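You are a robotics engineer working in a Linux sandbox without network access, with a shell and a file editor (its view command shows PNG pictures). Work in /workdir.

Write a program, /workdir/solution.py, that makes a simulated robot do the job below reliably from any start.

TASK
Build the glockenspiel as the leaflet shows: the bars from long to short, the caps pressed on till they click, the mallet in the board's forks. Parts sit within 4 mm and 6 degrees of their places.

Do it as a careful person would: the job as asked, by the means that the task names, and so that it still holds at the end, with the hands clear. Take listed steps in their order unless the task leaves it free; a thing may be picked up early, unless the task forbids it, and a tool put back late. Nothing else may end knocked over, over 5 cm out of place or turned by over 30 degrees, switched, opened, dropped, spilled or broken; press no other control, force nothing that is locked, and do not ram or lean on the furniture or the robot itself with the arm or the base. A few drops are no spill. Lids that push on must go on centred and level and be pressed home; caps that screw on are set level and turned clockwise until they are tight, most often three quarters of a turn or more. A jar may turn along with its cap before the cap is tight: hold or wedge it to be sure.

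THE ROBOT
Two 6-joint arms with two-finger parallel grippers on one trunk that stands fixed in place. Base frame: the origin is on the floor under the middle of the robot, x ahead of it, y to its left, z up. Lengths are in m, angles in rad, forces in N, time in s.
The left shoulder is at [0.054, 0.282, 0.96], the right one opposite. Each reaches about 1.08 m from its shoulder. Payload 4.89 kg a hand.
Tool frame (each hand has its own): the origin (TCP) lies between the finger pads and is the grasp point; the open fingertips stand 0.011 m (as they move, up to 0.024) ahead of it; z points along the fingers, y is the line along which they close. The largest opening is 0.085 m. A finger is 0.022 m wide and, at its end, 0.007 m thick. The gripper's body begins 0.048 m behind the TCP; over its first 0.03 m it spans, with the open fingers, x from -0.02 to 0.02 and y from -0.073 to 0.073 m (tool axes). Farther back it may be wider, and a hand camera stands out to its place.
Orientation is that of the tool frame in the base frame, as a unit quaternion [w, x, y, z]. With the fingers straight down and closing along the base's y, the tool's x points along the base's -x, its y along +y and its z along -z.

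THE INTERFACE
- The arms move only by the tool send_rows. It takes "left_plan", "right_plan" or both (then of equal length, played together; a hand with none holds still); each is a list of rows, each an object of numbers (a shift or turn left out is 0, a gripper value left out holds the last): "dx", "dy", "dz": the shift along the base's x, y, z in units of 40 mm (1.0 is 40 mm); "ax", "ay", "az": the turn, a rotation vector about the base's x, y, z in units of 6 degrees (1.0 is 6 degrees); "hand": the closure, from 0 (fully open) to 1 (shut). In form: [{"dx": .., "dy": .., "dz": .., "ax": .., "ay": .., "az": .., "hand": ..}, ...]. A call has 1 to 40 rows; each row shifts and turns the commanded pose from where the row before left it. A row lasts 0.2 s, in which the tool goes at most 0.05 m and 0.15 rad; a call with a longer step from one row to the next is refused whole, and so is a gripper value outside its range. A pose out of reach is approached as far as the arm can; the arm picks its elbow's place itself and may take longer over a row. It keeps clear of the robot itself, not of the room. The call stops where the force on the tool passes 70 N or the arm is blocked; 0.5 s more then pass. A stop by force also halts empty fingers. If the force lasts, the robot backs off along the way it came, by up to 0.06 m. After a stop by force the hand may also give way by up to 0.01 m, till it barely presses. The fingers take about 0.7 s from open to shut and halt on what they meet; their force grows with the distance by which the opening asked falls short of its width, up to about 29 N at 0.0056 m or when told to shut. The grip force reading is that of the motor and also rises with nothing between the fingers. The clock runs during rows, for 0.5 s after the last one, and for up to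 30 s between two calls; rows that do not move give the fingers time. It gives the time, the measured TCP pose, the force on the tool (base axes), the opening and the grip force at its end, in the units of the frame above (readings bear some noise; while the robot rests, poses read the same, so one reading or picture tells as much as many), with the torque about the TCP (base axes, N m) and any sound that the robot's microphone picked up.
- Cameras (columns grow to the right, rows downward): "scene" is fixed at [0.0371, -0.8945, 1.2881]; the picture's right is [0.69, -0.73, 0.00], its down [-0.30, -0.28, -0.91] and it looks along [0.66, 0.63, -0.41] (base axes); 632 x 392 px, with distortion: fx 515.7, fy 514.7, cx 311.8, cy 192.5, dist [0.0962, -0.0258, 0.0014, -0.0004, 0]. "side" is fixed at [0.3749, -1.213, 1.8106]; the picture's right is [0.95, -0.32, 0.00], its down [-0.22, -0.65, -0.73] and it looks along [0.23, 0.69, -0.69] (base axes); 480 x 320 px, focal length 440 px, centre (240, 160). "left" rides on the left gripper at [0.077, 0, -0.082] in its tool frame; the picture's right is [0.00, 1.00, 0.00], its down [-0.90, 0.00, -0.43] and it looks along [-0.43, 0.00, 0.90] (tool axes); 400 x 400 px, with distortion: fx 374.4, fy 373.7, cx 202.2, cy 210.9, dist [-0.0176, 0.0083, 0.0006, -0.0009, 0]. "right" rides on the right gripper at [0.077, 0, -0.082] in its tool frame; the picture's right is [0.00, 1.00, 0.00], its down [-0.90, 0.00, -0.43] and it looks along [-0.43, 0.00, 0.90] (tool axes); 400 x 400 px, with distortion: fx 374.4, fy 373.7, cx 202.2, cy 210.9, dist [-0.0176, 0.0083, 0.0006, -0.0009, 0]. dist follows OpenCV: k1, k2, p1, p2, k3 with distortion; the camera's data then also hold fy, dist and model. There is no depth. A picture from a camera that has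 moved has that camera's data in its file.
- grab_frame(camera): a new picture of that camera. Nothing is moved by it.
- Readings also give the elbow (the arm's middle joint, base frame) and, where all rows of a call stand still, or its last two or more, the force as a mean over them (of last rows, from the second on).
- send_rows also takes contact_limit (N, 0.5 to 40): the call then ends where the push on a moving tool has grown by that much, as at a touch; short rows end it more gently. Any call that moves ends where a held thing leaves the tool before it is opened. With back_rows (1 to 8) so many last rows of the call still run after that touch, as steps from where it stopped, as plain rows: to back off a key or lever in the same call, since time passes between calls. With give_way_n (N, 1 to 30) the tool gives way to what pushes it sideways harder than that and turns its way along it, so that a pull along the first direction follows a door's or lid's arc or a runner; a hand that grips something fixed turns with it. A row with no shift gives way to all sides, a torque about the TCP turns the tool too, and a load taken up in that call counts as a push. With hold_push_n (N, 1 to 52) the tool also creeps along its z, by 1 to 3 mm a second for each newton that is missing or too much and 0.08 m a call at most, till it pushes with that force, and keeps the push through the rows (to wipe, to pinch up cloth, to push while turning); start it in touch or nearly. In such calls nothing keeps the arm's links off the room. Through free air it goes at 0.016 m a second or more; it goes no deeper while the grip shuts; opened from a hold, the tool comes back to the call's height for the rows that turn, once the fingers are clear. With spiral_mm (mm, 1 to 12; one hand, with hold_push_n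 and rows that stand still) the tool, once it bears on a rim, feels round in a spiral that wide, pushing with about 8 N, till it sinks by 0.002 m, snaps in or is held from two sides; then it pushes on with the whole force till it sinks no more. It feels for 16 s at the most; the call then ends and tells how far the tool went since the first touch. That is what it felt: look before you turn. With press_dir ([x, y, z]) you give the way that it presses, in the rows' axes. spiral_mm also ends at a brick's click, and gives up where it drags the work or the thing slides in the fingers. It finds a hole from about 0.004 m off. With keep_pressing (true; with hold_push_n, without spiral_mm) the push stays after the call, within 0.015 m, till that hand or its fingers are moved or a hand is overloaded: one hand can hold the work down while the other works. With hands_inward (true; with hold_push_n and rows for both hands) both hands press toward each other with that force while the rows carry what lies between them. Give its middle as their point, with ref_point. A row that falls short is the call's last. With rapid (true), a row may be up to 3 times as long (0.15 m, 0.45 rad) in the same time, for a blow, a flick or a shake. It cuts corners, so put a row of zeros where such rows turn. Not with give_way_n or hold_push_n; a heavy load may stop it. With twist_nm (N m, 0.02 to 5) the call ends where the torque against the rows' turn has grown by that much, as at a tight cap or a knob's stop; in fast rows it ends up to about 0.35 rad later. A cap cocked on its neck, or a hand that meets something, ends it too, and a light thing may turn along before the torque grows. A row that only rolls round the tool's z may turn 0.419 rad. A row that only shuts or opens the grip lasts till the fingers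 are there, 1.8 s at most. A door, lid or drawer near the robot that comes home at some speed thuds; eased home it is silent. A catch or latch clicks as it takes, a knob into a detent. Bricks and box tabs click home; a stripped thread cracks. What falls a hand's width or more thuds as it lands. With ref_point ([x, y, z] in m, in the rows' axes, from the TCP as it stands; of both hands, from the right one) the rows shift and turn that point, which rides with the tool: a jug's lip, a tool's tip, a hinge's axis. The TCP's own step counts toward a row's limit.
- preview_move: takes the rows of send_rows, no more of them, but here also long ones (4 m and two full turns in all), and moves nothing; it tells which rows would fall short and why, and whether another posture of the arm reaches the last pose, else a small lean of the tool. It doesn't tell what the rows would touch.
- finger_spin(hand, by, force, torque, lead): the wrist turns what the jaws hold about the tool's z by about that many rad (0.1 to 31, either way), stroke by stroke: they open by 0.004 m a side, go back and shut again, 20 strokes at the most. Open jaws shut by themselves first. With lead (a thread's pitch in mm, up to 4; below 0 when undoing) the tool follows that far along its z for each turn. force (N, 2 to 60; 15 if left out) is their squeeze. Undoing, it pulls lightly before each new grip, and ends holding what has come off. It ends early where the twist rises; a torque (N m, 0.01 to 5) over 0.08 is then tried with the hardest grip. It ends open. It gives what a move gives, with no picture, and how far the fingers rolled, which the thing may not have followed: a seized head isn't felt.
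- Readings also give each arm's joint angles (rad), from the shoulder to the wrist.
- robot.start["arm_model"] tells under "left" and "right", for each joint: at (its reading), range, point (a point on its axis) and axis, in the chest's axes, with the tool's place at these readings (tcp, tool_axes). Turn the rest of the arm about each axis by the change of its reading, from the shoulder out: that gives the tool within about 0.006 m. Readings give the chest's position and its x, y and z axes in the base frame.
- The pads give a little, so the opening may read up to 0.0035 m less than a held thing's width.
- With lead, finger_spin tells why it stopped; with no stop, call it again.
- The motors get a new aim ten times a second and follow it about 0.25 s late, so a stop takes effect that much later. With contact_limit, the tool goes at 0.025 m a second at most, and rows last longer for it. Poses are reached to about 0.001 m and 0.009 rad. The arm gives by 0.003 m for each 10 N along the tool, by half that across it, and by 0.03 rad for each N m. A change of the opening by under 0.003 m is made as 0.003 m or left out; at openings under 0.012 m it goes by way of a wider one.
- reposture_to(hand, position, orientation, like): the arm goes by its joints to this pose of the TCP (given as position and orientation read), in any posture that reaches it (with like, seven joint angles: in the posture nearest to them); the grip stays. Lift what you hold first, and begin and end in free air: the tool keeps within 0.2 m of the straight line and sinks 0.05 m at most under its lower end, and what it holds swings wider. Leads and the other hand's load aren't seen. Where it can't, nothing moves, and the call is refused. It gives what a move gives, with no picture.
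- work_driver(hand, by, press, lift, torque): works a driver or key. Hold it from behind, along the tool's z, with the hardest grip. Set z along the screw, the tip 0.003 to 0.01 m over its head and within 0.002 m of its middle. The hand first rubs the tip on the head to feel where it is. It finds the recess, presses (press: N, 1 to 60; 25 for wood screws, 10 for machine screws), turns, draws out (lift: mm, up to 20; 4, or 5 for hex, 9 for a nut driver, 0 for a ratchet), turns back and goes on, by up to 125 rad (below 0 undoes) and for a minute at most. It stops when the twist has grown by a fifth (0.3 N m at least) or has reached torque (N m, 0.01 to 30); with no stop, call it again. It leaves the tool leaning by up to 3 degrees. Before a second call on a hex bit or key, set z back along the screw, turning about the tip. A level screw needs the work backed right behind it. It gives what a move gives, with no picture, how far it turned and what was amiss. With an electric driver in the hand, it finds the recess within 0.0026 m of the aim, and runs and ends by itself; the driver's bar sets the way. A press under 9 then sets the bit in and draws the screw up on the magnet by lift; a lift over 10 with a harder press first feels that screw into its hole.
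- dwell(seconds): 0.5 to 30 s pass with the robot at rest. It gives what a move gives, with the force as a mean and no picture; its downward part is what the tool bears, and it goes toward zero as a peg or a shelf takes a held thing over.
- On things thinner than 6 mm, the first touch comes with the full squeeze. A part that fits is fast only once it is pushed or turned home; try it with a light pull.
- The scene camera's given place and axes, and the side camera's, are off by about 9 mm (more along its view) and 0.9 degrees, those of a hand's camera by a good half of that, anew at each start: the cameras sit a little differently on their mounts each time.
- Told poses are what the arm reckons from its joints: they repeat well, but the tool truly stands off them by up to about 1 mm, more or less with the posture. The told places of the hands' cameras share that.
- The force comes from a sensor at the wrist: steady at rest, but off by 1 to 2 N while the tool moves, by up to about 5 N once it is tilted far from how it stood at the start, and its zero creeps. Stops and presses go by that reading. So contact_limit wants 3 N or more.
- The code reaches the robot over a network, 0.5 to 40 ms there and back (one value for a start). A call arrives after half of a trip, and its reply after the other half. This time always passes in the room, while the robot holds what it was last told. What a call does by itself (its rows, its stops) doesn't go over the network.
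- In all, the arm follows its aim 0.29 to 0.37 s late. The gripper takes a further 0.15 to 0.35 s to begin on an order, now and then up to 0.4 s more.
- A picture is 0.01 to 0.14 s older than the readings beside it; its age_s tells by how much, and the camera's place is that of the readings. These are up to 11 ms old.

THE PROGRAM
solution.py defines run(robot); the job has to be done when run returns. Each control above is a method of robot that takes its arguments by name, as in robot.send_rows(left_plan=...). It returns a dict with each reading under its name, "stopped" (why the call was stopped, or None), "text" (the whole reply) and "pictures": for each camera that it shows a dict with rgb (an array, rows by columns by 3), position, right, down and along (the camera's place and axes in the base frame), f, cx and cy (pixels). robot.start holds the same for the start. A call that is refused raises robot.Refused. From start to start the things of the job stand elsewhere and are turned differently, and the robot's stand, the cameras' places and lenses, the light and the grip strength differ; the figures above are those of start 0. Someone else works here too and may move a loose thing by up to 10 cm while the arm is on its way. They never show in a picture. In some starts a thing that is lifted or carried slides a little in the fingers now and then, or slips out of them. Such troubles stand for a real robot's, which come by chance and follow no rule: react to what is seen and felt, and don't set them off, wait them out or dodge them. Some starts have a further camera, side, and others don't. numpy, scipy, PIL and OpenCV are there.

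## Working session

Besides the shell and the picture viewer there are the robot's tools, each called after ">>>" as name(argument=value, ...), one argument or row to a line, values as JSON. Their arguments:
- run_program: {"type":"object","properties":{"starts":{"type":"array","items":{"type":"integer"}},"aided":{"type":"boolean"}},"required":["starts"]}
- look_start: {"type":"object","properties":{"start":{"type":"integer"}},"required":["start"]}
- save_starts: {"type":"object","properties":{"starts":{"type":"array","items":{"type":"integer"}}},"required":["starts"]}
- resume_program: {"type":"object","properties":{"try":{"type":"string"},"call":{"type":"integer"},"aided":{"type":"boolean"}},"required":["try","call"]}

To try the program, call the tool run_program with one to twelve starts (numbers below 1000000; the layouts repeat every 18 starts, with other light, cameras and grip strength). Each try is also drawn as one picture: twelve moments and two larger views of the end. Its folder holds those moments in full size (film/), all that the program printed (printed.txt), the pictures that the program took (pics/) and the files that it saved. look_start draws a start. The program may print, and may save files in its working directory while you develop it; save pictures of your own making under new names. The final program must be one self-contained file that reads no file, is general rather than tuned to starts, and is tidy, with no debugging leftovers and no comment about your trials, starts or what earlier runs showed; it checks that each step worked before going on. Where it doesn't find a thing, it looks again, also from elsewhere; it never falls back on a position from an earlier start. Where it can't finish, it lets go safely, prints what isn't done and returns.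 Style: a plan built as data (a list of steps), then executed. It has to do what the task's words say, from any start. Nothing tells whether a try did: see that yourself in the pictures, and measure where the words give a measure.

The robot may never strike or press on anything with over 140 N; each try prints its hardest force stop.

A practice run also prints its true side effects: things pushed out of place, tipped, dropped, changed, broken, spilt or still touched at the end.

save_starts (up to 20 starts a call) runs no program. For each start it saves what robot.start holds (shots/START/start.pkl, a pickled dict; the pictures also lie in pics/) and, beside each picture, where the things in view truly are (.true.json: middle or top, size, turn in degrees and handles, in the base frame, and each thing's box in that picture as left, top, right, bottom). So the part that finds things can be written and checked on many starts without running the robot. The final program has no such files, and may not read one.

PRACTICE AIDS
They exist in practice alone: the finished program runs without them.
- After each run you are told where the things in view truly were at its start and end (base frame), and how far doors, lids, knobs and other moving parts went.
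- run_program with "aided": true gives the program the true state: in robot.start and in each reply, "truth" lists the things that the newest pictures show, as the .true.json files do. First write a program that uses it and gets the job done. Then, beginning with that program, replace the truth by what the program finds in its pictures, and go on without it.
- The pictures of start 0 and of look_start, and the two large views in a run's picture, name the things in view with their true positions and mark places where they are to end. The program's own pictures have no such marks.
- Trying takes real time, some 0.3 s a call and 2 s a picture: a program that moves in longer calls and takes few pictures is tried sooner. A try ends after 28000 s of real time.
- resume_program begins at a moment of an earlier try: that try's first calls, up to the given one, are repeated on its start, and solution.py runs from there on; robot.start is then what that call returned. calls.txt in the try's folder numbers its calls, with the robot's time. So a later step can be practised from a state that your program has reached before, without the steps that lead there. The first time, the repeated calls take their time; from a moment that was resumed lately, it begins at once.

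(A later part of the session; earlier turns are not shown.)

```bash
cd /workdir; ls; wc -l src/*.py
```

```text
alltruth.py
build.py
cam0_left.pkl
cam0_right.pkl
colstat.py
d_leaf.py
d_log.py
d_near.py
d_resume.py
d_settle.py
d_survey.py
dev.py
dig.py
edit.py
lib0.py
lib1.py
mkresume.py
model_shots.pkl
mont.py
ov.py
p_right.pkl
pfit.py
pics
reach.py
replay.py
retrack.py
runs
shots
solution.py
src
start0
t1.py
t10.py
t11.py
t2.py
t20.py
t21.py
t22.py
t23.py
t24.py
t3.py
t4.py
t5.py
t6.py
t7.py
t8.py
t9.py
theld.py
tmal.py
tmal2.py
tplan.py
trail.py
tstick.py
v
  260 src/a_kit.py
  152 src/b_parts.py
  300 src/c_vision.py
  145 src/d_finding.py
  110 src/e_arms.py
  157 src/f_grasps.py
  324 src/g_bench.py
  291 src/h_build.py
 1739 total
```

```bash
cd /workdir; cat src/a_kit.py src/b_parts.py
```

```text
"""Build the glockenspiel: rails on the board, bars on the rails, caps on the pins, mallet in the forks.

Parts are found in the hand cameras' pictures by colour and then measured by fitting their known
outlines to the edges seen. Poses are 4 x 4 matrices in the base frame; lengths are in metres.
"""
from copy import copy
from dataclasses import dataclass, field
from functools import cached_property
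from itertools import product

import cv2
import numpy as np
from scipy.spatial.transform import Rotation

MM = 0.001
DEG = np.pi / 180
UP = np.array([0.0, 0.0, 1.0])


# ---------------------------------------------------------------- poses

def pose(place=(0, 0, 0), turn=(0, 0, 0)):
    """The pose with this position and rotation vector."""
    matrix = np.eye(4)
    matrix[:3, :3] = Rotation.from_rotvec(turn).as_matrix()
    matrix[:3, 3] = place
    return matrix


def level(place, yaw=0.0):
    return pose(place, (0, 0, yaw))


def inverse(matrix):
    return np.linalg.inv(matrix)


def apply(matrix, points):
    return np.asarray(points, float) @ matrix[:3, :3].T + matrix[:3, 3]


def shifted(matrix, shift):
    return pose(shift) @ matrix


def raised(matrix, height):
    return shifted(matrix, height * UP)


def turned(matrix, yaw):
    """The pose, turned about its own z."""
    return matrix @ level((0, 0, 0), yaw)


def turn_of(matrix):
    return Rotation.from_matrix(matrix[:3, :3]).as_rotvec()


def yaw_of(matrix):
    return np.arctan2(matrix[1, 0], matrix[0, 0])


def tilt_of(matrix):
    return np.arccos(np.clip(matrix[2, 2], -1, 1))


def heading(yaw):
    return np.array([np.cos(yaw), np.sin(yaw), 0.0])


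def unit(vectors):
    return vectors / np.maximum(np.linalg.norm(vectors, axis=-1, keepdims=True), 1e-12)


def apart(a, b):
    """Distance between two places, seen from above."""
    return np.linalg.norm((np.asarray(a) - b)[..., :2], axis=-1)


# ---------------------------------------------------------------- boxes
# A box is its three ranges in its own frame. The room that a thing takes is a list of (pose, box) pairs.

def corners(box):
    return np.array(list(product(*box)))


def carried(frame, room):
    return [(frame @ place, box) for place, box in room]


def solids(room):
    """Middles, axes (as rows) and half sizes of the boxes."""
    frames, boxes = map(np.array, zip(*room))
    axes = frames[:, :3, :3].transpose(0, 2, 1)
    return frames[:, :3, 3] + np.einsum("bi,bik->bk", boxes.mean(2), axes), axes, np.ptp(boxes, axis=2) / 2


def gaps(first, second):
    """For each pair of boxes, how far apart they are at least; below zero where they overlap."""
    (middle_a, axes_a, half_a), (middle_b, axes_b, half_b) = solids(first), solids(second)
    axes_a, axes_b = np.broadcast_arrays(axes_a[:, None], axes_b[None])
    crossed = np.cross(axes_a[:, :, :, None], axes_b[:, :, None]).reshape(len(first), len(second), 9, 3)
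    axes = unit(np.concatenate([axes_a, axes_b, crossed + 1e-9], axis=2))
    spans = (np.abs(axes @ axes_a.swapaxes(2, 3)) @ half_a[:, None, :, None]
             + np.abs(axes @ axes_b.swapaxes(2, 3)) @ half_b[None, :, :, None])
    return np.max(np.abs(axes @ (middle_b[None] - middle_a[:, None])[..., None]) - spans, axis=(2, 3))


def hidden(points, eye, room):
    """Which of the points the boxes hide from the eye."""
    if not room:
        return np.zeros(len(points), bool)
    middles, axes, halves = solids(room)
    start = np.einsum("bik,bk->bi", axes, eye - middles)[:, None]
    ray = (points - eye) @ axes.swapaxes(1, 2) + 1e-12
    near, far = (-start - np.sign(ray) * halves[:, None]) / ray, (-start + np.sign(ray) * halves[:, None]) / ray
    return np.any(np.maximum(near.max(2), 0) < np.minimum(far.min(2), 0.995), axis=0)


# ---------------------------------------------------------------- outlines
# An outline gives, for an eye in the part's frame: points on the part's visible edges, the edges'
# directions, the outward directions, and the cue by which such an edge is told in a picture.

EDGE_STEP = 2 * MM


def line(a, b, outward, cue):
    a, b = np.array(a, float), np.array(b, float)
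    count = max(2, round(np.linalg.norm(b - a) / EDGE_STEP))
    points = a + (np.arange(count)[:, None] + 0.5) / count * (b - a)
    return points, np.tile(unit(b - a), (count, 1)), np.tile(outward, (count, 1)), cue


def arc(centre, radius, cue, middle=0.0, span=2 * np.pi, axes=((1, 0, 0), (0, 1, 0))):
    count = max(4, round(span * 2.5), round(span * radius / EDGE_STEP))
    angle = middle + ((np.arange(count) + 0.5) / count - 0.5) * span
    outward = np.c_[np.cos(angle), np.sin(angle)] @ axes
    return centre + radius * outward, np.c_[-np.sin(angle), np.cos(angle)] @ axes, outward, cue


@dataclass
class Slab:
    """The silhouette of a flat box with bevelled edges.

    With `blur` (rad), its sides are shiny and take on other colours. Where one shows, both its edges count,
    or neither if they lie closer together than that.
    """
    length: float
    width: float
    bottom: float
    top: float
    cue: str
    bevel: float = 0.0
    blur: float = 0.0

    def edges(self, eye):
        half = np.array([self.length, self.width, 0]) / 2
        inset = np.array([1, 0, 0, 1]) * self.bevel
        height = np.array([self.top, self.top - self.bevel, self.bottom + self.bevel, self.bottom])
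        for axis, sign in product((0, 1), (-1, 1)):
            outward, along = sign * np.eye(3)[axis], np.eye(3)[1 - axis] * (half - MM - self.bevel)
            angle = np.arctan2(half[axis] - inset - sign * eye[axis], eye[2] - height)
            outmost = angle.argmax()
            strip = angle[outmost] - angle[0]
            if strip < 0.002 or not self.blur:
                edges = {outmost: self.cue}
            else:
                edges = {0: "any", outmost: "any"} if strip > self.blur else {}
            for edge, cue in edges.items():
                middle = outward * (half - inset[edge]) + UP * height[edge]
                yield line(middle - along, middle + along, outward, cue)


@dataclass
class Hole:
    """The mouth of an upright hole. Its far wall is dark; past its near rim anything may show."""
    centre: np.ndarray
    radius: float

    def edges(self, eye):
        near = np.arctan2(*(eye - self.centre)[1::-1])
        yield arc(self.centre, self.radius, "dark", near + np.pi, np.pi)
        yield arc(self.centre, self.radius, "any", near, np.pi)


@dataclass
class Rod:
    """The two flanks of a round rod."""
    a: tuple
    b: tuple
    radius: float
    cue: str

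    def edges(self, eye):
        a, b = np.array(self.a), np.array(self.b)
        side = unit(np.cross(b - a, eye - a))
        for outward in (side, -side):
            yield line(a + self.radius * outward, b + self.radius * outward, outward, self.cue)


@dataclass
class Pin:
    """The tapered top of a shiny pin. Its tip counts only where it is seen against the rail's felt."""
    tip: np.ndarray
    felt_top: float
    felt_colour: str

    def edges(self, eye):
        slope = (self.tip - eye) / max(eye[2] - self.tip[2], MM)
        on_felt = abs(slope[1]) * (self.tip[2] - self.felt_top) < 5 * MM
        cue, shoulder = "not " + self.felt_colour if on_felt else "any", self.tip - 3 * MM * UP
        yield from Rod(shoulder - 4 * MM * UP, shoulder, 2 * MM, cue).edges(eye)
        if on_felt:
            rim = (self.tip, MM) if np.hypot(*slope[:2]) > 0.33 else (shoulder, 2 * MM)
            yield arc(*rim, cue, np.arctan2(slope[1], slope[0]), 90 * DEG)


@dataclass
class Drum:
    """The silhouette of a dark cylinder with rounded edges. An end that faces the eye may be lit."""
    radius: float
    height: float
    rounding: float

    def edges(self, eye):
        low, high = UP * self.rounding, UP * (self.height - self.rounding)
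        yield from Rod(low, high, self.radius, "dark").edges(eye)
        for end, out in ((low, -UP), (high, UP)):
            facing = (eye - end) @ out > 0
            middle = np.arctan2(eye[1], eye[0]) + np.pi * facing
            points, along, outward, cue = arc(end, self.radius - self.rounding, "any" if facing else "dark", middle, np.pi)
            normals = unit(np.cross(along, eye - points))
            normals *= np.sign(np.sum(normals * (outward + out), axis=1))[:, None]
            yield points + self.rounding * normals, along, normals, cue


@dataclass
class Ball:
    centre: tuple
    radius: float
    cue: str

    def edges(self, eye):
        sight = unit(eye - self.centre)
        first = unit(np.cross(sight, (0.6, 0.8, 0)))
        yield arc(np.array(self.centre), self.radius, self.cue, axes=(first, np.cross(sight, first)))


@dataclass
class Piece:
    """An outline, less the edges that the given boxes hide."""
    outline: list
    hiders: list

    def edges(self, eye):
        own = [edge for shape in self.outline for edge in shape.edges(eye)]
        for cue in dict.fromkeys(edge[3] for edge in own):
            columns = [np.vstack(column) for column in zip(*(edge[:3] for edge in own if edge[3] == cue))]
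            clear = ~hidden(columns[0], eye, self.hiders)
            yield *(column[clear] for column in columns), cue


# ---------------------------------------------------------------- the kit
# The board's frame has x from the long bars to the short ones and y from the forks to the back.
# Every other part has x along its length. Origins lie in the undersides; the mallet's is on its axis.

BAR_COLOURS = ("red", "orange", "yellow", "green", "teal", "blue", "purple", "pink")
BOARD_TOP, FELT_TOP, BAR_TOP, CAP_TOP = 9.5, 21.5, 5.0, 13.0
BARS_TOP = BOARD_TOP + FELT_TOP + BAR_TOP
BAR_PITCH, BAR_MIDDLE = 32.0, 17.8
RAIL_SPREAD, RAIL_SLANT = 37.5, 3.32 * DEG
PEG_X, FORK_X, FORK_Y = 136.0, 55.0, -95.0
PIN_TOPS = {"red": 38.0, "green": 32.0}
PIN_XS = [(index - 3.5) * BAR_PITCH / np.cos(RAIL_SLANT) for index in range(8)]
HALF_TURNS = (0.0, np.pi)
BALL, STICK_RADIUS = np.array([91 * MM, 0, 0]), 3.5 * MM
CAP_MIDDLE = CAP_TOP / 2 * MM * UP


def mm(*values):
    return np.array(values, float) * MM


@dataclass
class Patch:
    """The coloured face by which a part is told from above."""
    colour: str
    length: float
    width: float
    height: float


@dataclass
class Hold:
    """How a part is taken: its width between the pads, the heights that they cover, and the choices left."""
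    width: float
    low: float
    high: float
    offsets: tuple = (0.0,)
    turns: tuple = HALF_TURNS


@dataclass(eq=False)
class Part:
    """A part of the kit.

    `seat` is its place on the board, `rests` are heights over the table at which it may lie, and
    `rack` is the boxes of what it lies on at the first of them.
    """
    kind: str
    name: str
    outline: list
    boxes: list
    patch: Patch = None
    hold: Hold = None
    seat: np.ndarray = None
    rests: tuple = (0.0,)
    rack: tuple = ()
    pose: np.ndarray = None
    rack_pose: np.ndarray = None
    fitted: bool = False
    clicked: bool = False

    def room(self, frame=None):
        return [(self.pose if frame is None else frame, box) for box in self.boxes]


def make_board():
    forks = [mm((x - 5, x + 5), (FORK_Y - 9, FORK_Y + 9), (0, 31)) for x in (-FORK_X, FORK_X)]
    return Part("board", "board", [Slab(*mm(310, 225, 0, BOARD_TOP), "warm", bevel=2.3 * MM)],
                [mm((-155, 155), (-112.5, 112.5), (0, BOARD_TOP))] + forks, Patch("wood", *mm(310, 225, BOARD_TOP)))


def make_rail(colour, side):
    """The rail with this felt, at the back (side 1) or the front (side -1)."""
    top = PIN_TOPS[colour]
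    outline = [Slab(*mm(254.4, 15.05, 19.8, FELT_TOP), colour)]
    outline += [Hole(mm(x, 0, 20), 4.75 * MM) for x in (-136.2, 136.2)]
    outline += [Pin(mm(x, 0, top), FELT_TOP * MM, colour) for x in PIN_XS]
    boxes = [mm((-147, 147), (-8, 8), (0, FELT_TOP))] + [mm((x - 2, x + 2), (-2, 2), (0, top)) for x in PIN_XS]
    return Part("rail", f"{colour} rail", outline, boxes, Patch(colour, *mm(254, 16, FELT_TOP)),
                Hold(*mm(16, 7, 20), offsets=mm(0, -30, -60)),
                level(mm(0, BAR_MIDDLE + side * RAIL_SPREAD, BOARD_TOP), -side * RAIL_SLANT), mm(0, BOARD_TOP))


def pin_place(index):
    """Where bar number `index` lies along the board, and how far its holes are from its middle (mm)."""
    x = (index - 3.5) * BAR_PITCH
    return x, RAIL_SPREAD - x * np.tan(RAIL_SLANT)


def make_bar(index):
    colour, length = BAR_COLOURS[index], 159.4 - 6.72 * index
    x, hole = pin_place(index)
    outline = [Slab(*mm(length, 25, 0, BAR_TOP), colour, blur=0.016)]
    outline += [Hole(mm(end * hole, 0, BAR_TOP), 3 * MM) for end in (-1, 1)]
    return Part("bar", f"{colour} bar", outline, [mm((-length / 2, length / 2), (-12.5, 12.5), (0, BAR_TOP))],
                Patch(colour, *mm(length, 25, BAR_TOP)), Hold(*mm(25, -1.5, BAR_TOP), offsets=mm(0, -0.37 * length)),
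                level(mm(x, BAR_MIDDLE, BOARD_TOP + FELT_TOP), np.pi / 2), mm(12, 0, BOARD_TOP + FELT_TOP),
                [mm((x - 5, x + 5), (-45, 45), (-12, 0)) for x in (-20, 20)])


def make_cap(index):
    x, hole = pin_place(index)
    return Part("cap", f"cap {index + 1}", [Drum(*mm(6.5, CAP_TOP, 1.7))], [mm((-6.5, 6.5), (-6.5, 6.5), (0, CAP_TOP))],
                Patch("black", *mm(13, 13, CAP_TOP / 2)), Hold(*mm(13, 3, CAP_TOP), turns=np.arange(24) * 15 * DEG),
                level(mm(x, BAR_MIDDLE + hole, BARS_TOP)), mm(0, BOARD_TOP, BARS_TOP))


def tipped(cap_pose, angle):
    """A cap's pose, turned about the y axis through its middle."""
    return cap_pose @ pose(CAP_MIDDLE, (0, angle, 0)) @ pose(-CAP_MIDDLE)


def make_mallet():
    outline = [Ball(BALL, 11 * MM, "red")]
    boxes = [mm((-102, 80), (-3.5, 3.5), (-3.5, 3.5)), mm((80, 102), (-11, 11), (-11, 11))]
    rack = [mm((-70, 70), (-18, 18), (-22, -17))] + [mm((x - 8, x + 8), (-9, 9), (-22, 8)) for x in (-FORK_X, FORK_X)]
    return Part("mallet", "mallet", outline, boxes, Patch("red", *mm(22, 22, 0)), Hold(*mm(7, -6, 6), mm(32, 20), (0.0,)),
                level(mm(0, FORK_Y, 25.7)), mm(21.5, 11), rack)


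# ---------------------------------------------------------------- the hand

FULL_OPENING = 85 * MM
PAD_HALF, PAD_LENGTH = 11 * MM, 38 * MM
BODY_BOXES = [mm((-20, 20), (-73, 73), (-78, -48)), mm((-55, 60), (-45, 45), (-170, -68)),
              mm((60, 108), (-18, 18), (-115, -68)), mm((-60, 120), (-70, 70), (-300, -185))]


def tip_reach(opening):
    """How far the fingertips stand ahead of the TCP."""
    return np.interp(opening / MM, (17, 25, 34, 42, 59, 85), (24.0, 23.7, 23.0, 22.0, 19.0, 11.0)) * MM


def finger_boxes(opening):
    """Boxes (x, y and z ranges in the tool frame) round the pads, their carriers and the links."""
    gap, tip = opening / 2 / MM, tip_reach(opening) / MM
    one_side = [((-11, 11), (gap, gap + 7.5), (tip - 38, tip)),
                ((-8, 8), (gap + 7, gap + 15), (tip - 38, tip - 9)),
                ((-14, 14), (gap, gap + 20), (tip - 55, tip - 36)),
                ((-14, 14), (gap + 15, gap + 45), (tip - 70, tip - 42))]
    return [mm(x, (sign * y[0], sign * y[1]), z) for x, y, z in one_side for sign in (-1, 1)]


def hand_room(opening):
    return [(np.eye(4), box) for box in finger_boxes(opening) + BODY_BOXES]


def stance(yaw, lean=0.0, cant=0.0):
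    """The tool's turn with the fingers down, leaning ahead along `yaw` and canted sideways; the camera is behind."""
    return level((0, 0, 0), yaw) @ pose(turn=(cant, 0, 0)) @ pose(turn=(0, np.pi - lean, 0))
```

```bash
cd /workdir; cat src/c_vision.py src/d_finding.py
```

```text
# ---------------------------------------------------------------- pictures

# Hue (degrees), its half range, and the saturations over which a pixel comes to count as that colour.
COLOURS = {
    "red": (-2, 13, 0.25, 0.45), "orange": (22, 9, 0.45, 0.62), "yellow": (54, 13, 0.12, 0.28),
    "green": (130, 28, 0.18, 0.32), "teal": (180, 18, 0.2, 0.38), "blue": (222, 16, 0.28, 0.45),
    "purple": (273, 18, 0.18, 0.32), "pink": (320, 27, 0.07, 0.17), "wood": (36, 19, 0.12, 0.27),
}


def ramp(values, low, high):
    return np.clip((values - low) / (high - low), 0, 1)


def grey_balance(pictures):
    """Channel gains that make the greyish parts of these pictures grey."""
    pixels = np.vstack([picture["rgb"][::3, ::3].reshape(-1, 3) for picture in pictures]).astype(np.float32)
    pixels = pixels[(pixels.min(1) > 50) & (pixels.max(1) < 245)]
    gains = np.ones(3, np.float32)
    for limit in (0.25, 0.15, 0.1):
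        scaled = pixels * gains
        grey = pixels[np.ptp(scaled, axis=1) < limit * scaled.max(1)]
        if len(grey):
            middle = np.median(grey / grey.mean(1, keepdims=True), axis=0)
            gains = 1 / middle
    return gains


@dataclass
class Camera:
    """What is learnt about a camera: its true pose relative to the told one, and its colour cast."""
    offset: np.ndarray = field(default_factory=pose)
    gains: np.ndarray = field(default_factory=lambda: np.ones(3, np.float32))


class View:
    """A picture. `free` masks the pixels that nothing close to the lens hides."""

    def __init__(self, picture, camera):
        self.picture, self.camera = picture, camera
        self.told = told_pose(picture)
        self.focal = np.array([picture["f"], picture.get("fy", picture["f"])])
        self.middle = np.array([picture["cx"], picture["cy"]])
        self.dist = picture.get("dist", np.zeros(5))
        self.free = np.ones(picture["rgb"].shape[:2], np.float32)
        self.cues = {}

    @property
    def pose(self):
        return self.told @ self.camera.offset

    @property
    def eye(self):
        return self.pose[:3, 3]

    def project(self, points):
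        """Pixels of points in the base frame; far outside the picture for those not ahead of the lens."""
        local = apply(inverse(self.pose), points)
        flat = np.clip(local[..., :2] / np.maximum(local[..., 2:], 1e-4), -1.2, 1.2)
        x, y = flat[..., 0], flat[..., 1]
        k1, k2, p1, p2, k3 = self.dist
        r2 = x * x + y * y
        radial = 1 + r2 * (k1 + r2 * (k2 + r2 * k3))
        bent = np.stack([x * radial + 2 * p1 * x * y + p2 * (r2 + 2 * x * x),
                         y * radial + p1 * (r2 + 2 * y * y) + 2 * p2 * x * y], -1)
        return bent * self.focal + self.middle

    def rays(self, pixels):
        """Directions in the base frame along which these pixels look."""
        flat = (pixels - self.middle) / self.focal
        flat /= 1 + self.dist[0] * np.sum(flat ** 2, axis=1, keepdims=True)
        return unit(np.c_[flat, np.ones(len(flat))]) @ self.pose[:3, :3].T

    def behind(self, room):
        """This view, less the pixels that these boxes hide."""
        rows, columns = self.free.shape
        pixels = np.stack(np.meshgrid(np.arange(0.5, columns, 2), np.arange(0.5, rows, 2)), -1)
        mask = hidden(self.eye + self.rays(pixels.reshape(-1, 2)), self.eye, room).reshape(pixels.shape[:2])
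        view = copy(self)
        view.free = self.free * (1 - cv2.resize(cv2.dilate(np.uint8(mask), np.ones((3, 3))), (columns, rows)))
        return view

    @cached_property
    def rgb(self):
        return np.float32(self.picture["rgb"]) / 255 * self.camera.gains

    @cached_property
    def linear(self):
        """The picture in linear light, in which blurred edges keep their places."""
        return self.rgb ** 2.2

    @cached_property
    def hsv(self):
        return cv2.split(cv2.cvtColor(cv2.GaussianBlur(self.rgb, (0, 0), 0.7), cv2.COLOR_RGB2HSV))

    def cue(self, name):
        """An image that is higher inside an edge of this kind than outside it."""
        if name not in self.cues:
            hue, saturation, value = self.hsv
            if name in COLOURS:
                middle, half, low, high = COLOURS[name]
                off = np.abs((hue - middle + 180) % 360 - 180)
                image = ramp(half - off, -4, 4) * ramp(saturation, low, high) * ramp(value, 0.04, 0.1)
            elif name.startswith("not "):
                image = 1 - self.cue(name[4:])
            elif name == "warm":
                red, _, blue = cv2.split(cv2.GaussianBlur(self.rgb, (0, 0), 0.7) + 0.02)
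                image = 2.5 * np.log(red / blue)
            elif name == "black":
                around = cv2.medianBlur(np.uint8(np.clip(value, 0, 1) * 255), 61) / 255
                image = ramp(-value / (around + 0.01), -0.75, -0.55) * ramp(-saturation, -0.45, -0.3)
            else:
                image = -1.5 * np.log(value + 0.04)
            self.cues[name] = image.astype(np.float32)
        return self.cues[name]


def told_pose(picture):
    matrix = pose(picture["position"])
    matrix[:3, :3] = Rotation.from_matrix(np.array([picture[k] for k in ("right", "down", "along")]).T).as_matrix()
    return matrix


def sample(image, pixels):
    """The image's values at a two-dimensional array of pixels; 0 outside it."""
    return cv2.remap(image, pixels.astype(np.float32), None, cv2.INTER_LINEAR)


# ---------------------------------------------------------------- fitting outlines to pictures

def find_edges(view, pixels, normals, cue, reach):
    """How far out along each normal the edge lies (pixels), whether one is there, and whether it could be seen."""
    steps = np.arange(-reach - 2, reach + 2.01, 0.5)
    track = pixels[:, None] + steps[None, :, None] * normals[:, None]
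    sideways = normals[:, None, ::-1] * (1, -1)

    def profile(image):
        return sum(sample(image, track + k * sideways) for k in (-1, 0, 1)) / 3

    colour, inside, clear = profile(view.linear), profile(view.cue(cue)), sample(view.free, track) > 0.99
    change = np.linalg.norm(colour[:, 2:] - colour[:, :-2], axis=2)
    strength = change[:, 3:-3]
    contrast, drop = 3.5 * strength / (colour.mean(2)[:, 4:-4] + 0.02), inside[:, 1:-7] - inside[:, 7:-1]
    if cue == "any":
        drop = contrast
    elif cue in COLOURS and reach <= 5:  # glare washes the colour out, but the edge stays
        drop = np.maximum(drop, ramp(colour.min(2)[:, 1:-7], 0.25, 0.4) * np.minimum(contrast, 0.6))
    steps = steps[4:-4]
    usable = clear[:, :-8] & clear[:, 8:]
    score = usable * np.clip(drop, 0, 1) * strength ** 0.3 * np.exp(-0.5 * (steps / reach) ** 2)
    rows, best = np.arange(len(pixels)), score.argmax(1)
    around = np.arange(-2, 3)
    weights = change[rows[:, None], best[:, None] + 3 + around] ** 3 + 1e-9
    offset = steps[best] + 0.5 * weights @ around / weights.sum(1)
    visible = usable[:, len(steps) // 2]
    return offset, visible & (drop[rows, best] > 0.25) & (score[rows, best] > 0), visible


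@dataclass
class Sighting:
    """The edges of one outline that were found in one view."""
    points: np.ndarray
    normals: np.ndarray
    pixels: np.ndarray
    weights: np.ndarray
    visible: float

    def misses(self, view, frame):
        return np.sum((self.pixels - view.project(apply(frame, self.points))) * self.normals, axis=1)

    def hits(self, view, frame):
        """The weights of the edges that lie on the outline, within about a pixel or half a millimetre."""
        half_mm = 0.5 * MM * view.focal[0] / np.linalg.norm(apply(frame, self.points) - view.eye, axis=1)
        return self.weights[np.abs(self.misses(view, frame)) < np.maximum(1.2, half_mm)]

    def slopes(self, view, frame):
        """How the outline moves across its edges with small moves of the part and of the camera."""
        places = apply(frame, self.points)
        at = view.project(places)
        slope = np.stack([np.sum((view.project(places + 1e-5 * axis) - at) * self.normals, axis=1)
                          for axis in np.eye(3)], axis=1) / 1e-5
        by_part, by_camera = slope @ frame[:3, :3], -slope @ view.pose[:3, :3]
        return (np.c_[by_part, np.cross(self.points, by_part)],
                np.c_[by_camera, np.cross(apply(inverse(view.pose), places), by_camera)])


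def sight(view, outline, frame, reach):
    """Seek the outline's edges within `reach` pixels; those with no cue of their own only from close by."""
    eye = apply(inverse(frame), view.eye)
    by_cue = {}
    for shape in outline:
        for *edge, cue in shape.edges(eye):
            if len(edge[0]) and (cue != "any" or reach <= 5):
                by_cue.setdefault(cue, []).append(edge)
    found, visible_weight = [(np.zeros((0, 3)), np.zeros((0, 2)), np.zeros((0, 2)), np.zeros(0))], 0
    for cue, edges in by_cue.items():
        points, directions, outwards = (np.vstack(column) for column in zip(*edges))
        pixels = view.project(apply(frame, points))
        along = view.project(apply(frame, points + 1e-4 * directions)) - pixels
        outward = view.project(apply(frame, points + 1e-4 * outwards)) - pixels
        normals = unit(along)[:, ::-1] * (1, -1)
        normals *= np.sign(np.sum(normals * outward, axis=1))[:, None]
        offset, there, visible = find_edges(view, pixels, normals, cue, reach)
        weights = np.minimum(1, np.linalg.norm(along, axis=1) * EDGE_STEP / 1e-4 / 5)
        found.append([column[there] for column in (points, normals, pixels + offset[:, None] * normals, weights)])
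        visible_weight += weights[visible].sum()
    return Sighting(*(np.concatenate(column) for column in zip(*found)), visible_weight)


def slack(shift, turn):
    """How far a pose may be off along and about its own axes (one standard deviation; mm and degrees)."""
    return np.r_[mm(*shift), np.multiply(turn, DEG)]


def difference(guess, actual):
    between = inverse(guess) @ actual
    return np.r_[between[:3, 3], turn_of(between)]


@dataclass(eq=False)
class Fit:
    """An outline whose pose is to be measured in some views. With a parent, the guess is in the parent's frame."""
    outline: list
    guess: np.ndarray
    slack: np.ndarray
    views: list
    parent: "Fit" = None
    pose: np.ndarray = None
    count: int = 0
    found: float = 0.0
    visible: float = 0.0

    @property
    def expected(self):
        return self.parent.pose @ self.guess if self.parent else self.guess

    @property
    def off(self):
        return difference(self.expected, self.pose)

    @property
    def support(self):
        """The share of the visible outline along which an edge was found."""
        return self.found / max(1e-9, self.visible)

    def good(self, support=0.72, count=15):
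        return self.support >= support and self.count >= count


def in_frame(frame):
    """The matrix that tells a small shift and turn in the axes of this frame."""
    back = inverse(frame)
    return np.block([[back[:3, :3], np.cross(back[:3, 3], back[:3, :3].T).T], [np.zeros((3, 3)), back[:3, :3]]])


CAMERA_SLACK = slack((5, 5, 5), (0.6, 0.6, 0.6))


def solve(fits, reaches=(8, 5, 3, 2), camera=None):
    """Fit the poses, and with them the camera's offset if a camera is given, by robust least squares."""
    size = 6 * len(fits) + 6
    columns = dict(zip([*fits, None], np.arange(size).reshape(-1, 6)))

    def add(misses, weights, slopes):
        chosen, slope = np.concatenate([columns[fit] for fit in slopes]), np.hstack(list(slopes.values()))
        normal[np.ix_(chosen, chosen)] += slope.T @ (slope * weights[:, None])
        pull[chosen] += slope.T @ (weights * misses)

    for fit in fits:
        fit.pose = fit.expected if fit.pose is None else fit.pose
    for reach in reaches:
        seen = [(fit, view, sight(view, fit.outline, fit.pose, reach)) for fit in fits for view in fit.views]
        for scale in (reach, reach / 2, reach / 3):
            normal, pull = np.zeros((size, size)), np.zeros(size)
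            if camera:
                add(-difference(np.eye(4), camera.offset), CAMERA_SLACK ** -2, {None: np.eye(6)})
            else:
                add(np.zeros(6), np.full(6, 1e18), {None: np.eye(6)})
            for fit in fits:
                add(-fit.off, fit.slack ** -2, {fit: np.eye(6), **({fit.parent: -in_frame(fit.guess)} if fit.parent else {})})
            for fit, view, sighting in seen:
                if len(sighting.points):
                    misses = sighting.misses(view, fit.pose)
                    add(misses, sighting.weights / (1 + (misses / scale) ** 2) ** 2,
                        dict(zip((fit, None), sighting.slopes(view, fit.pose))))
            steps = np.linalg.solve(normal, pull).reshape(-1, 2, 3)
            for fit, step in zip(fits, steps):
                fit.pose = fit.pose @ pose(*step)
            if camera:
                camera.offset = camera.offset @ pose(*steps[-1])
    for fit, view, sighting in seen:
        hits = sighting.hits(view, fit.pose)
        fit.count, fit.found, fit.visible = fit.count + len(hits), fit.found + hits.sum(), fit.visible + sighting.visible
    return fits


def measure(outline, guess, spread, views, reaches=(8, 5, 3, 2)):
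    return solve([Fit(outline, guess, spread, views)], reaches)[0]


# ---------------------------------------------------------------- finding parts

def top_view(views, cue, centre, reach, cell):
    """A level grid round `centre`, and the cue on it as the views show it; near views count most."""
    ticks = np.arange(-reach, reach, cell)
    grid = centre + np.stack([*np.meshgrid(ticks, ticks), np.zeros((len(ticks),) * 2)], -1)
    total, weight = np.zeros((2, *grid.shape[:2]), np.float32)
    for view in views:
        pixels = view.project(grid)
        share = sample(view.free, pixels) / np.sum((grid - view.eye) ** 2, axis=-1) ** 3
        total += share * sample(view.cue(cue), pixels)
        weight += share
    return grid, total / np.maximum(weight, 1e-3)


def stencil(patch, yaw, cell):
    """Weights that take the mean over a rim round a patch from the mean over the patch."""
    rim = max(6 * MM, patch.width / 12)
    count = int(np.hypot(patch.length / 2 + rim, patch.width / 2 + rim) / cell) + 2
    x, y = np.meshgrid(*[np.arange(-count, count + 1) * cell] * 2)
    along, across = x * np.cos(yaw) + y * np.sin(yaw), y * np.cos(yaw) - x * np.sin(yaw)
    if patch.length == patch.width:
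        beyond = np.hypot(x, y) - patch.width / 2
    else:
        beyond = np.maximum(np.abs(along) - patch.length / 2, np.abs(across) - patch.width / 2)
    inner, outer = ramp(-beyond, -cell / 2, cell / 2), (beyond > rim / 3) * (beyond < rim * 4 / 3)
    return np.float32(inner / inner.sum() - outer / outer.sum())


def spot(patch, views, centre, reach, most=3, least=0.25):
    """The poses round `centre`, at its height, at which the patch shows best in the views."""
    cell = np.clip(reach / 230, 1.5 * MM, 3 * MM) if patch.width < 0.1 else 4 * MM
    grid, image = top_view(views, patch.colour, centre + patch.height * UP, reach, cell)
    best, best_yaw = np.full(image.shape, -1, np.float32), np.zeros(image.shape)
    for yaw in np.arange(0, np.pi, 4 * DEG) if patch.length > patch.width else [0.0]:
        score = cv2.filter2D(image, -1, stencil(patch, yaw, cell), borderType=cv2.BORDER_CONSTANT)
        best_yaw[score > best] = yaw
        best = np.maximum(best, score)
    poses = []
    while len(poses) < most and best.max() > least:
        peak = np.unravel_index(best.argmax(), best.shape)
        poses.append(level(grid[peak] - patch.height * UP, best_yaw[peak]))
        best[apart(grid, grid[peak]) < max(patch.width, patch.length / 4)] = -1
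    return poses


def showing(views, place, most=3):
    """The nearest of the views that have this place in their picture, or nearly."""
    views = [view for view in views if np.all(np.abs(view.project(place) - view.middle) < 1.1 * view.middle)]
    return sorted(views, key=lambda view: np.linalg.norm(view.eye - place))[:most]


def aim_stick(fit, swing, tilt=0.0):
    """Swing and tilt a mallet's fit about its ball, by up to so much, to where the stick's two flanks show best.

    A ball with no stick to be seen loses its support.
    """
    turns = [(0, pitch, yaw) for yaw in np.arange(-swing, swing, DEG / 4) for pitch in np.arange(-tilt, tilt + 1e-6, DEG / 2)]
    ball, ahead = apply(fit.pose, BALL), Rotation.from_rotvec(turns).apply((1, 0, 0))[:, None] @ fit.pose[:3, :3].T
    axis = ball - np.arange(14, 192, 3)[:, None] * MM * ahead
    score = np.zeros(len(turns))
    for view in fit.views:
        aside = unit(np.cross(ahead, view.eye - ball))
        step = max(0.5 * MM, np.linalg.norm(view.eye - ball) / view.focal[0])
        image = np.log(cv2.GaussianBlur(view.rgb, (0, 0), 0.6) + 0.03)
        contrast = 1.0
        for side in (-1, 1):
            inner, outer = (sample(image, view.project(axis + side * (STICK_RADIUS + out) * aside)) for out in (-step, step))
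            contrast *= np.sqrt(np.minimum(np.linalg.norm(cv2.blur(outer - inner, (7, 1)), axis=2), 0.4))
        score += np.mean(sample(view.cue("wood") * view.free, view.project(axis)) * contrast, axis=1) / len(fit.views)
    best = np.argmax(score * (1 - 0.12 * np.linalg.norm(turns, axis=1) / swing))
    fit.pose = fit.pose @ pose(BALL, turns[best]) @ pose(-BALL)
    fit.found *= ramp(score[best], 0.02, 0.08)


def hole_end(cap_pose, views):
    """A cap's pose, turned end for end if the views show its hole at the other end."""
    def hollowness(frame):
        values, weights = [0.0], [1e-9]
        for view in views:
            facing = unit(apply(inverse(frame), view.eye)) @ -UP
            inner, outer = (sample(view.cue("dark"), view.project(apply(frame, arc(0, radius, "")[0]))[None]).mean()
                            for radius in mm(1, 3.8))
            values.append(inner - outer)
            weights.append(max(0, facing - 0.25))
        return np.average(values, weights=weights), sum(weights)

    ends = [cap_pose, tipped(cap_pose, np.pi)]
    ends.sort(key=lambda frame: -hollowness(frame)[1])
    print("hollow", hollowness(ends[0]))
    return ends[0] if hollowness(ends[0])[0] > 0.3 else ends[1]


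def forks_ahead(board, views):
    """The board's pose, turned half round if its forks are on the other side."""
    def roughness(frame):
        places = apply(frame, mm(*[[(x + dx, FORK_Y + dy, BOARD_TOP) for dx, dy in product(range(-11, 12), repeat=2)]
                                   for x in (-FORK_X, FORK_X)]))
        values = []
        for view in views:
            pixels = view.project(places)
            clear = sample(view.free, pixels).min(1) > 0.5
            values += list(sample(view.cue("dark"), pixels).std(1)[clear])
        return np.median(values) if values else 0.0

    return max((turned(board, turn) for turn in HALF_TURNS), key=roughness)


def standing_points(first, second):
    """Places of the marks that two views have in common."""
    sift = cv2.SIFT_create(contrastThreshold=0.02)
    marks = [sift.detectAndCompute(cv2.resize(view.picture["rgb"], None, fx=2, fy=2, interpolation=cv2.INTER_CUBIC), None)
             for view in (first, second)]
    if min(len(points) for points, _ in marks) < 10:
        return np.zeros((0, 3))
    pairs = [(a.queryIdx, a.trainIdx) for a, b in cv2.BFMatcher().knnMatch(marks[0][1], marks[1][1], k=2)
             if a.distance < 0.75 * b.distance]
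    rays = [view.rays(np.array([points[pair[k]].pt for pair in pairs]).reshape(-1, 2) / 2 - 0.25)
            for k, (view, (points, _)) in enumerate(zip((first, second), marks))]
    across, base = np.cross(*rays), second.eye - first.eye
    depth = np.sum(np.cross(base, rays[1]) * across, axis=1) / np.sum(across ** 2, axis=1)
    sound = (np.abs(unit(across) @ base) < 3 * MM) & (depth > 0.2) & (depth < 1.0)
    return (first.eye + depth[:, None] * rays[0])[sound]


def leaflet_room(points, table):
    """The room of the sheet on which most of these points lie, down to the table."""
    points = points[points[:, 2] > table + 30 * MM]
    if len(points) < 20:
        return []
    triples = points[np.random.default_rng(0).integers(len(points), size=(200, 3))]
    normals = unit(np.cross(triples[:, 1] - triples[:, 0], triples[:, 2] - triples[:, 0]))
    near = np.abs(np.einsum("tpk,tk->tp", points - triples[:, :1], normals)) < 5 * MM
    sheet = points[near[(near.sum(1) * normals.any(1)).argmax()]]
    normal = np.linalg.svd(sheet - sheet.mean(0), full_matrices=False)[2][2]
    normal *= -np.sign(normal @ (sheet.mean(0) * (1, 1, 0)))
    across = unit(np.cross(UP, normal))
    frame = pose(sheet.mean(0))
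    frame[:3, :3] = np.c_[across, np.cross(normal, across), normal]
    low, high = (np.percentile(apply(inverse(frame), sheet), share, axis=0) for share in (0.5, 99.5))
    foot = (table - frame[2, 3]) / frame[2, 1]
    margin = 20 * MM
    return [(frame, np.array([(low[0] - margin, high[0] + margin), (foot - 0.05, high[1] + margin), (-0.1, 2 * MM)]))]
```

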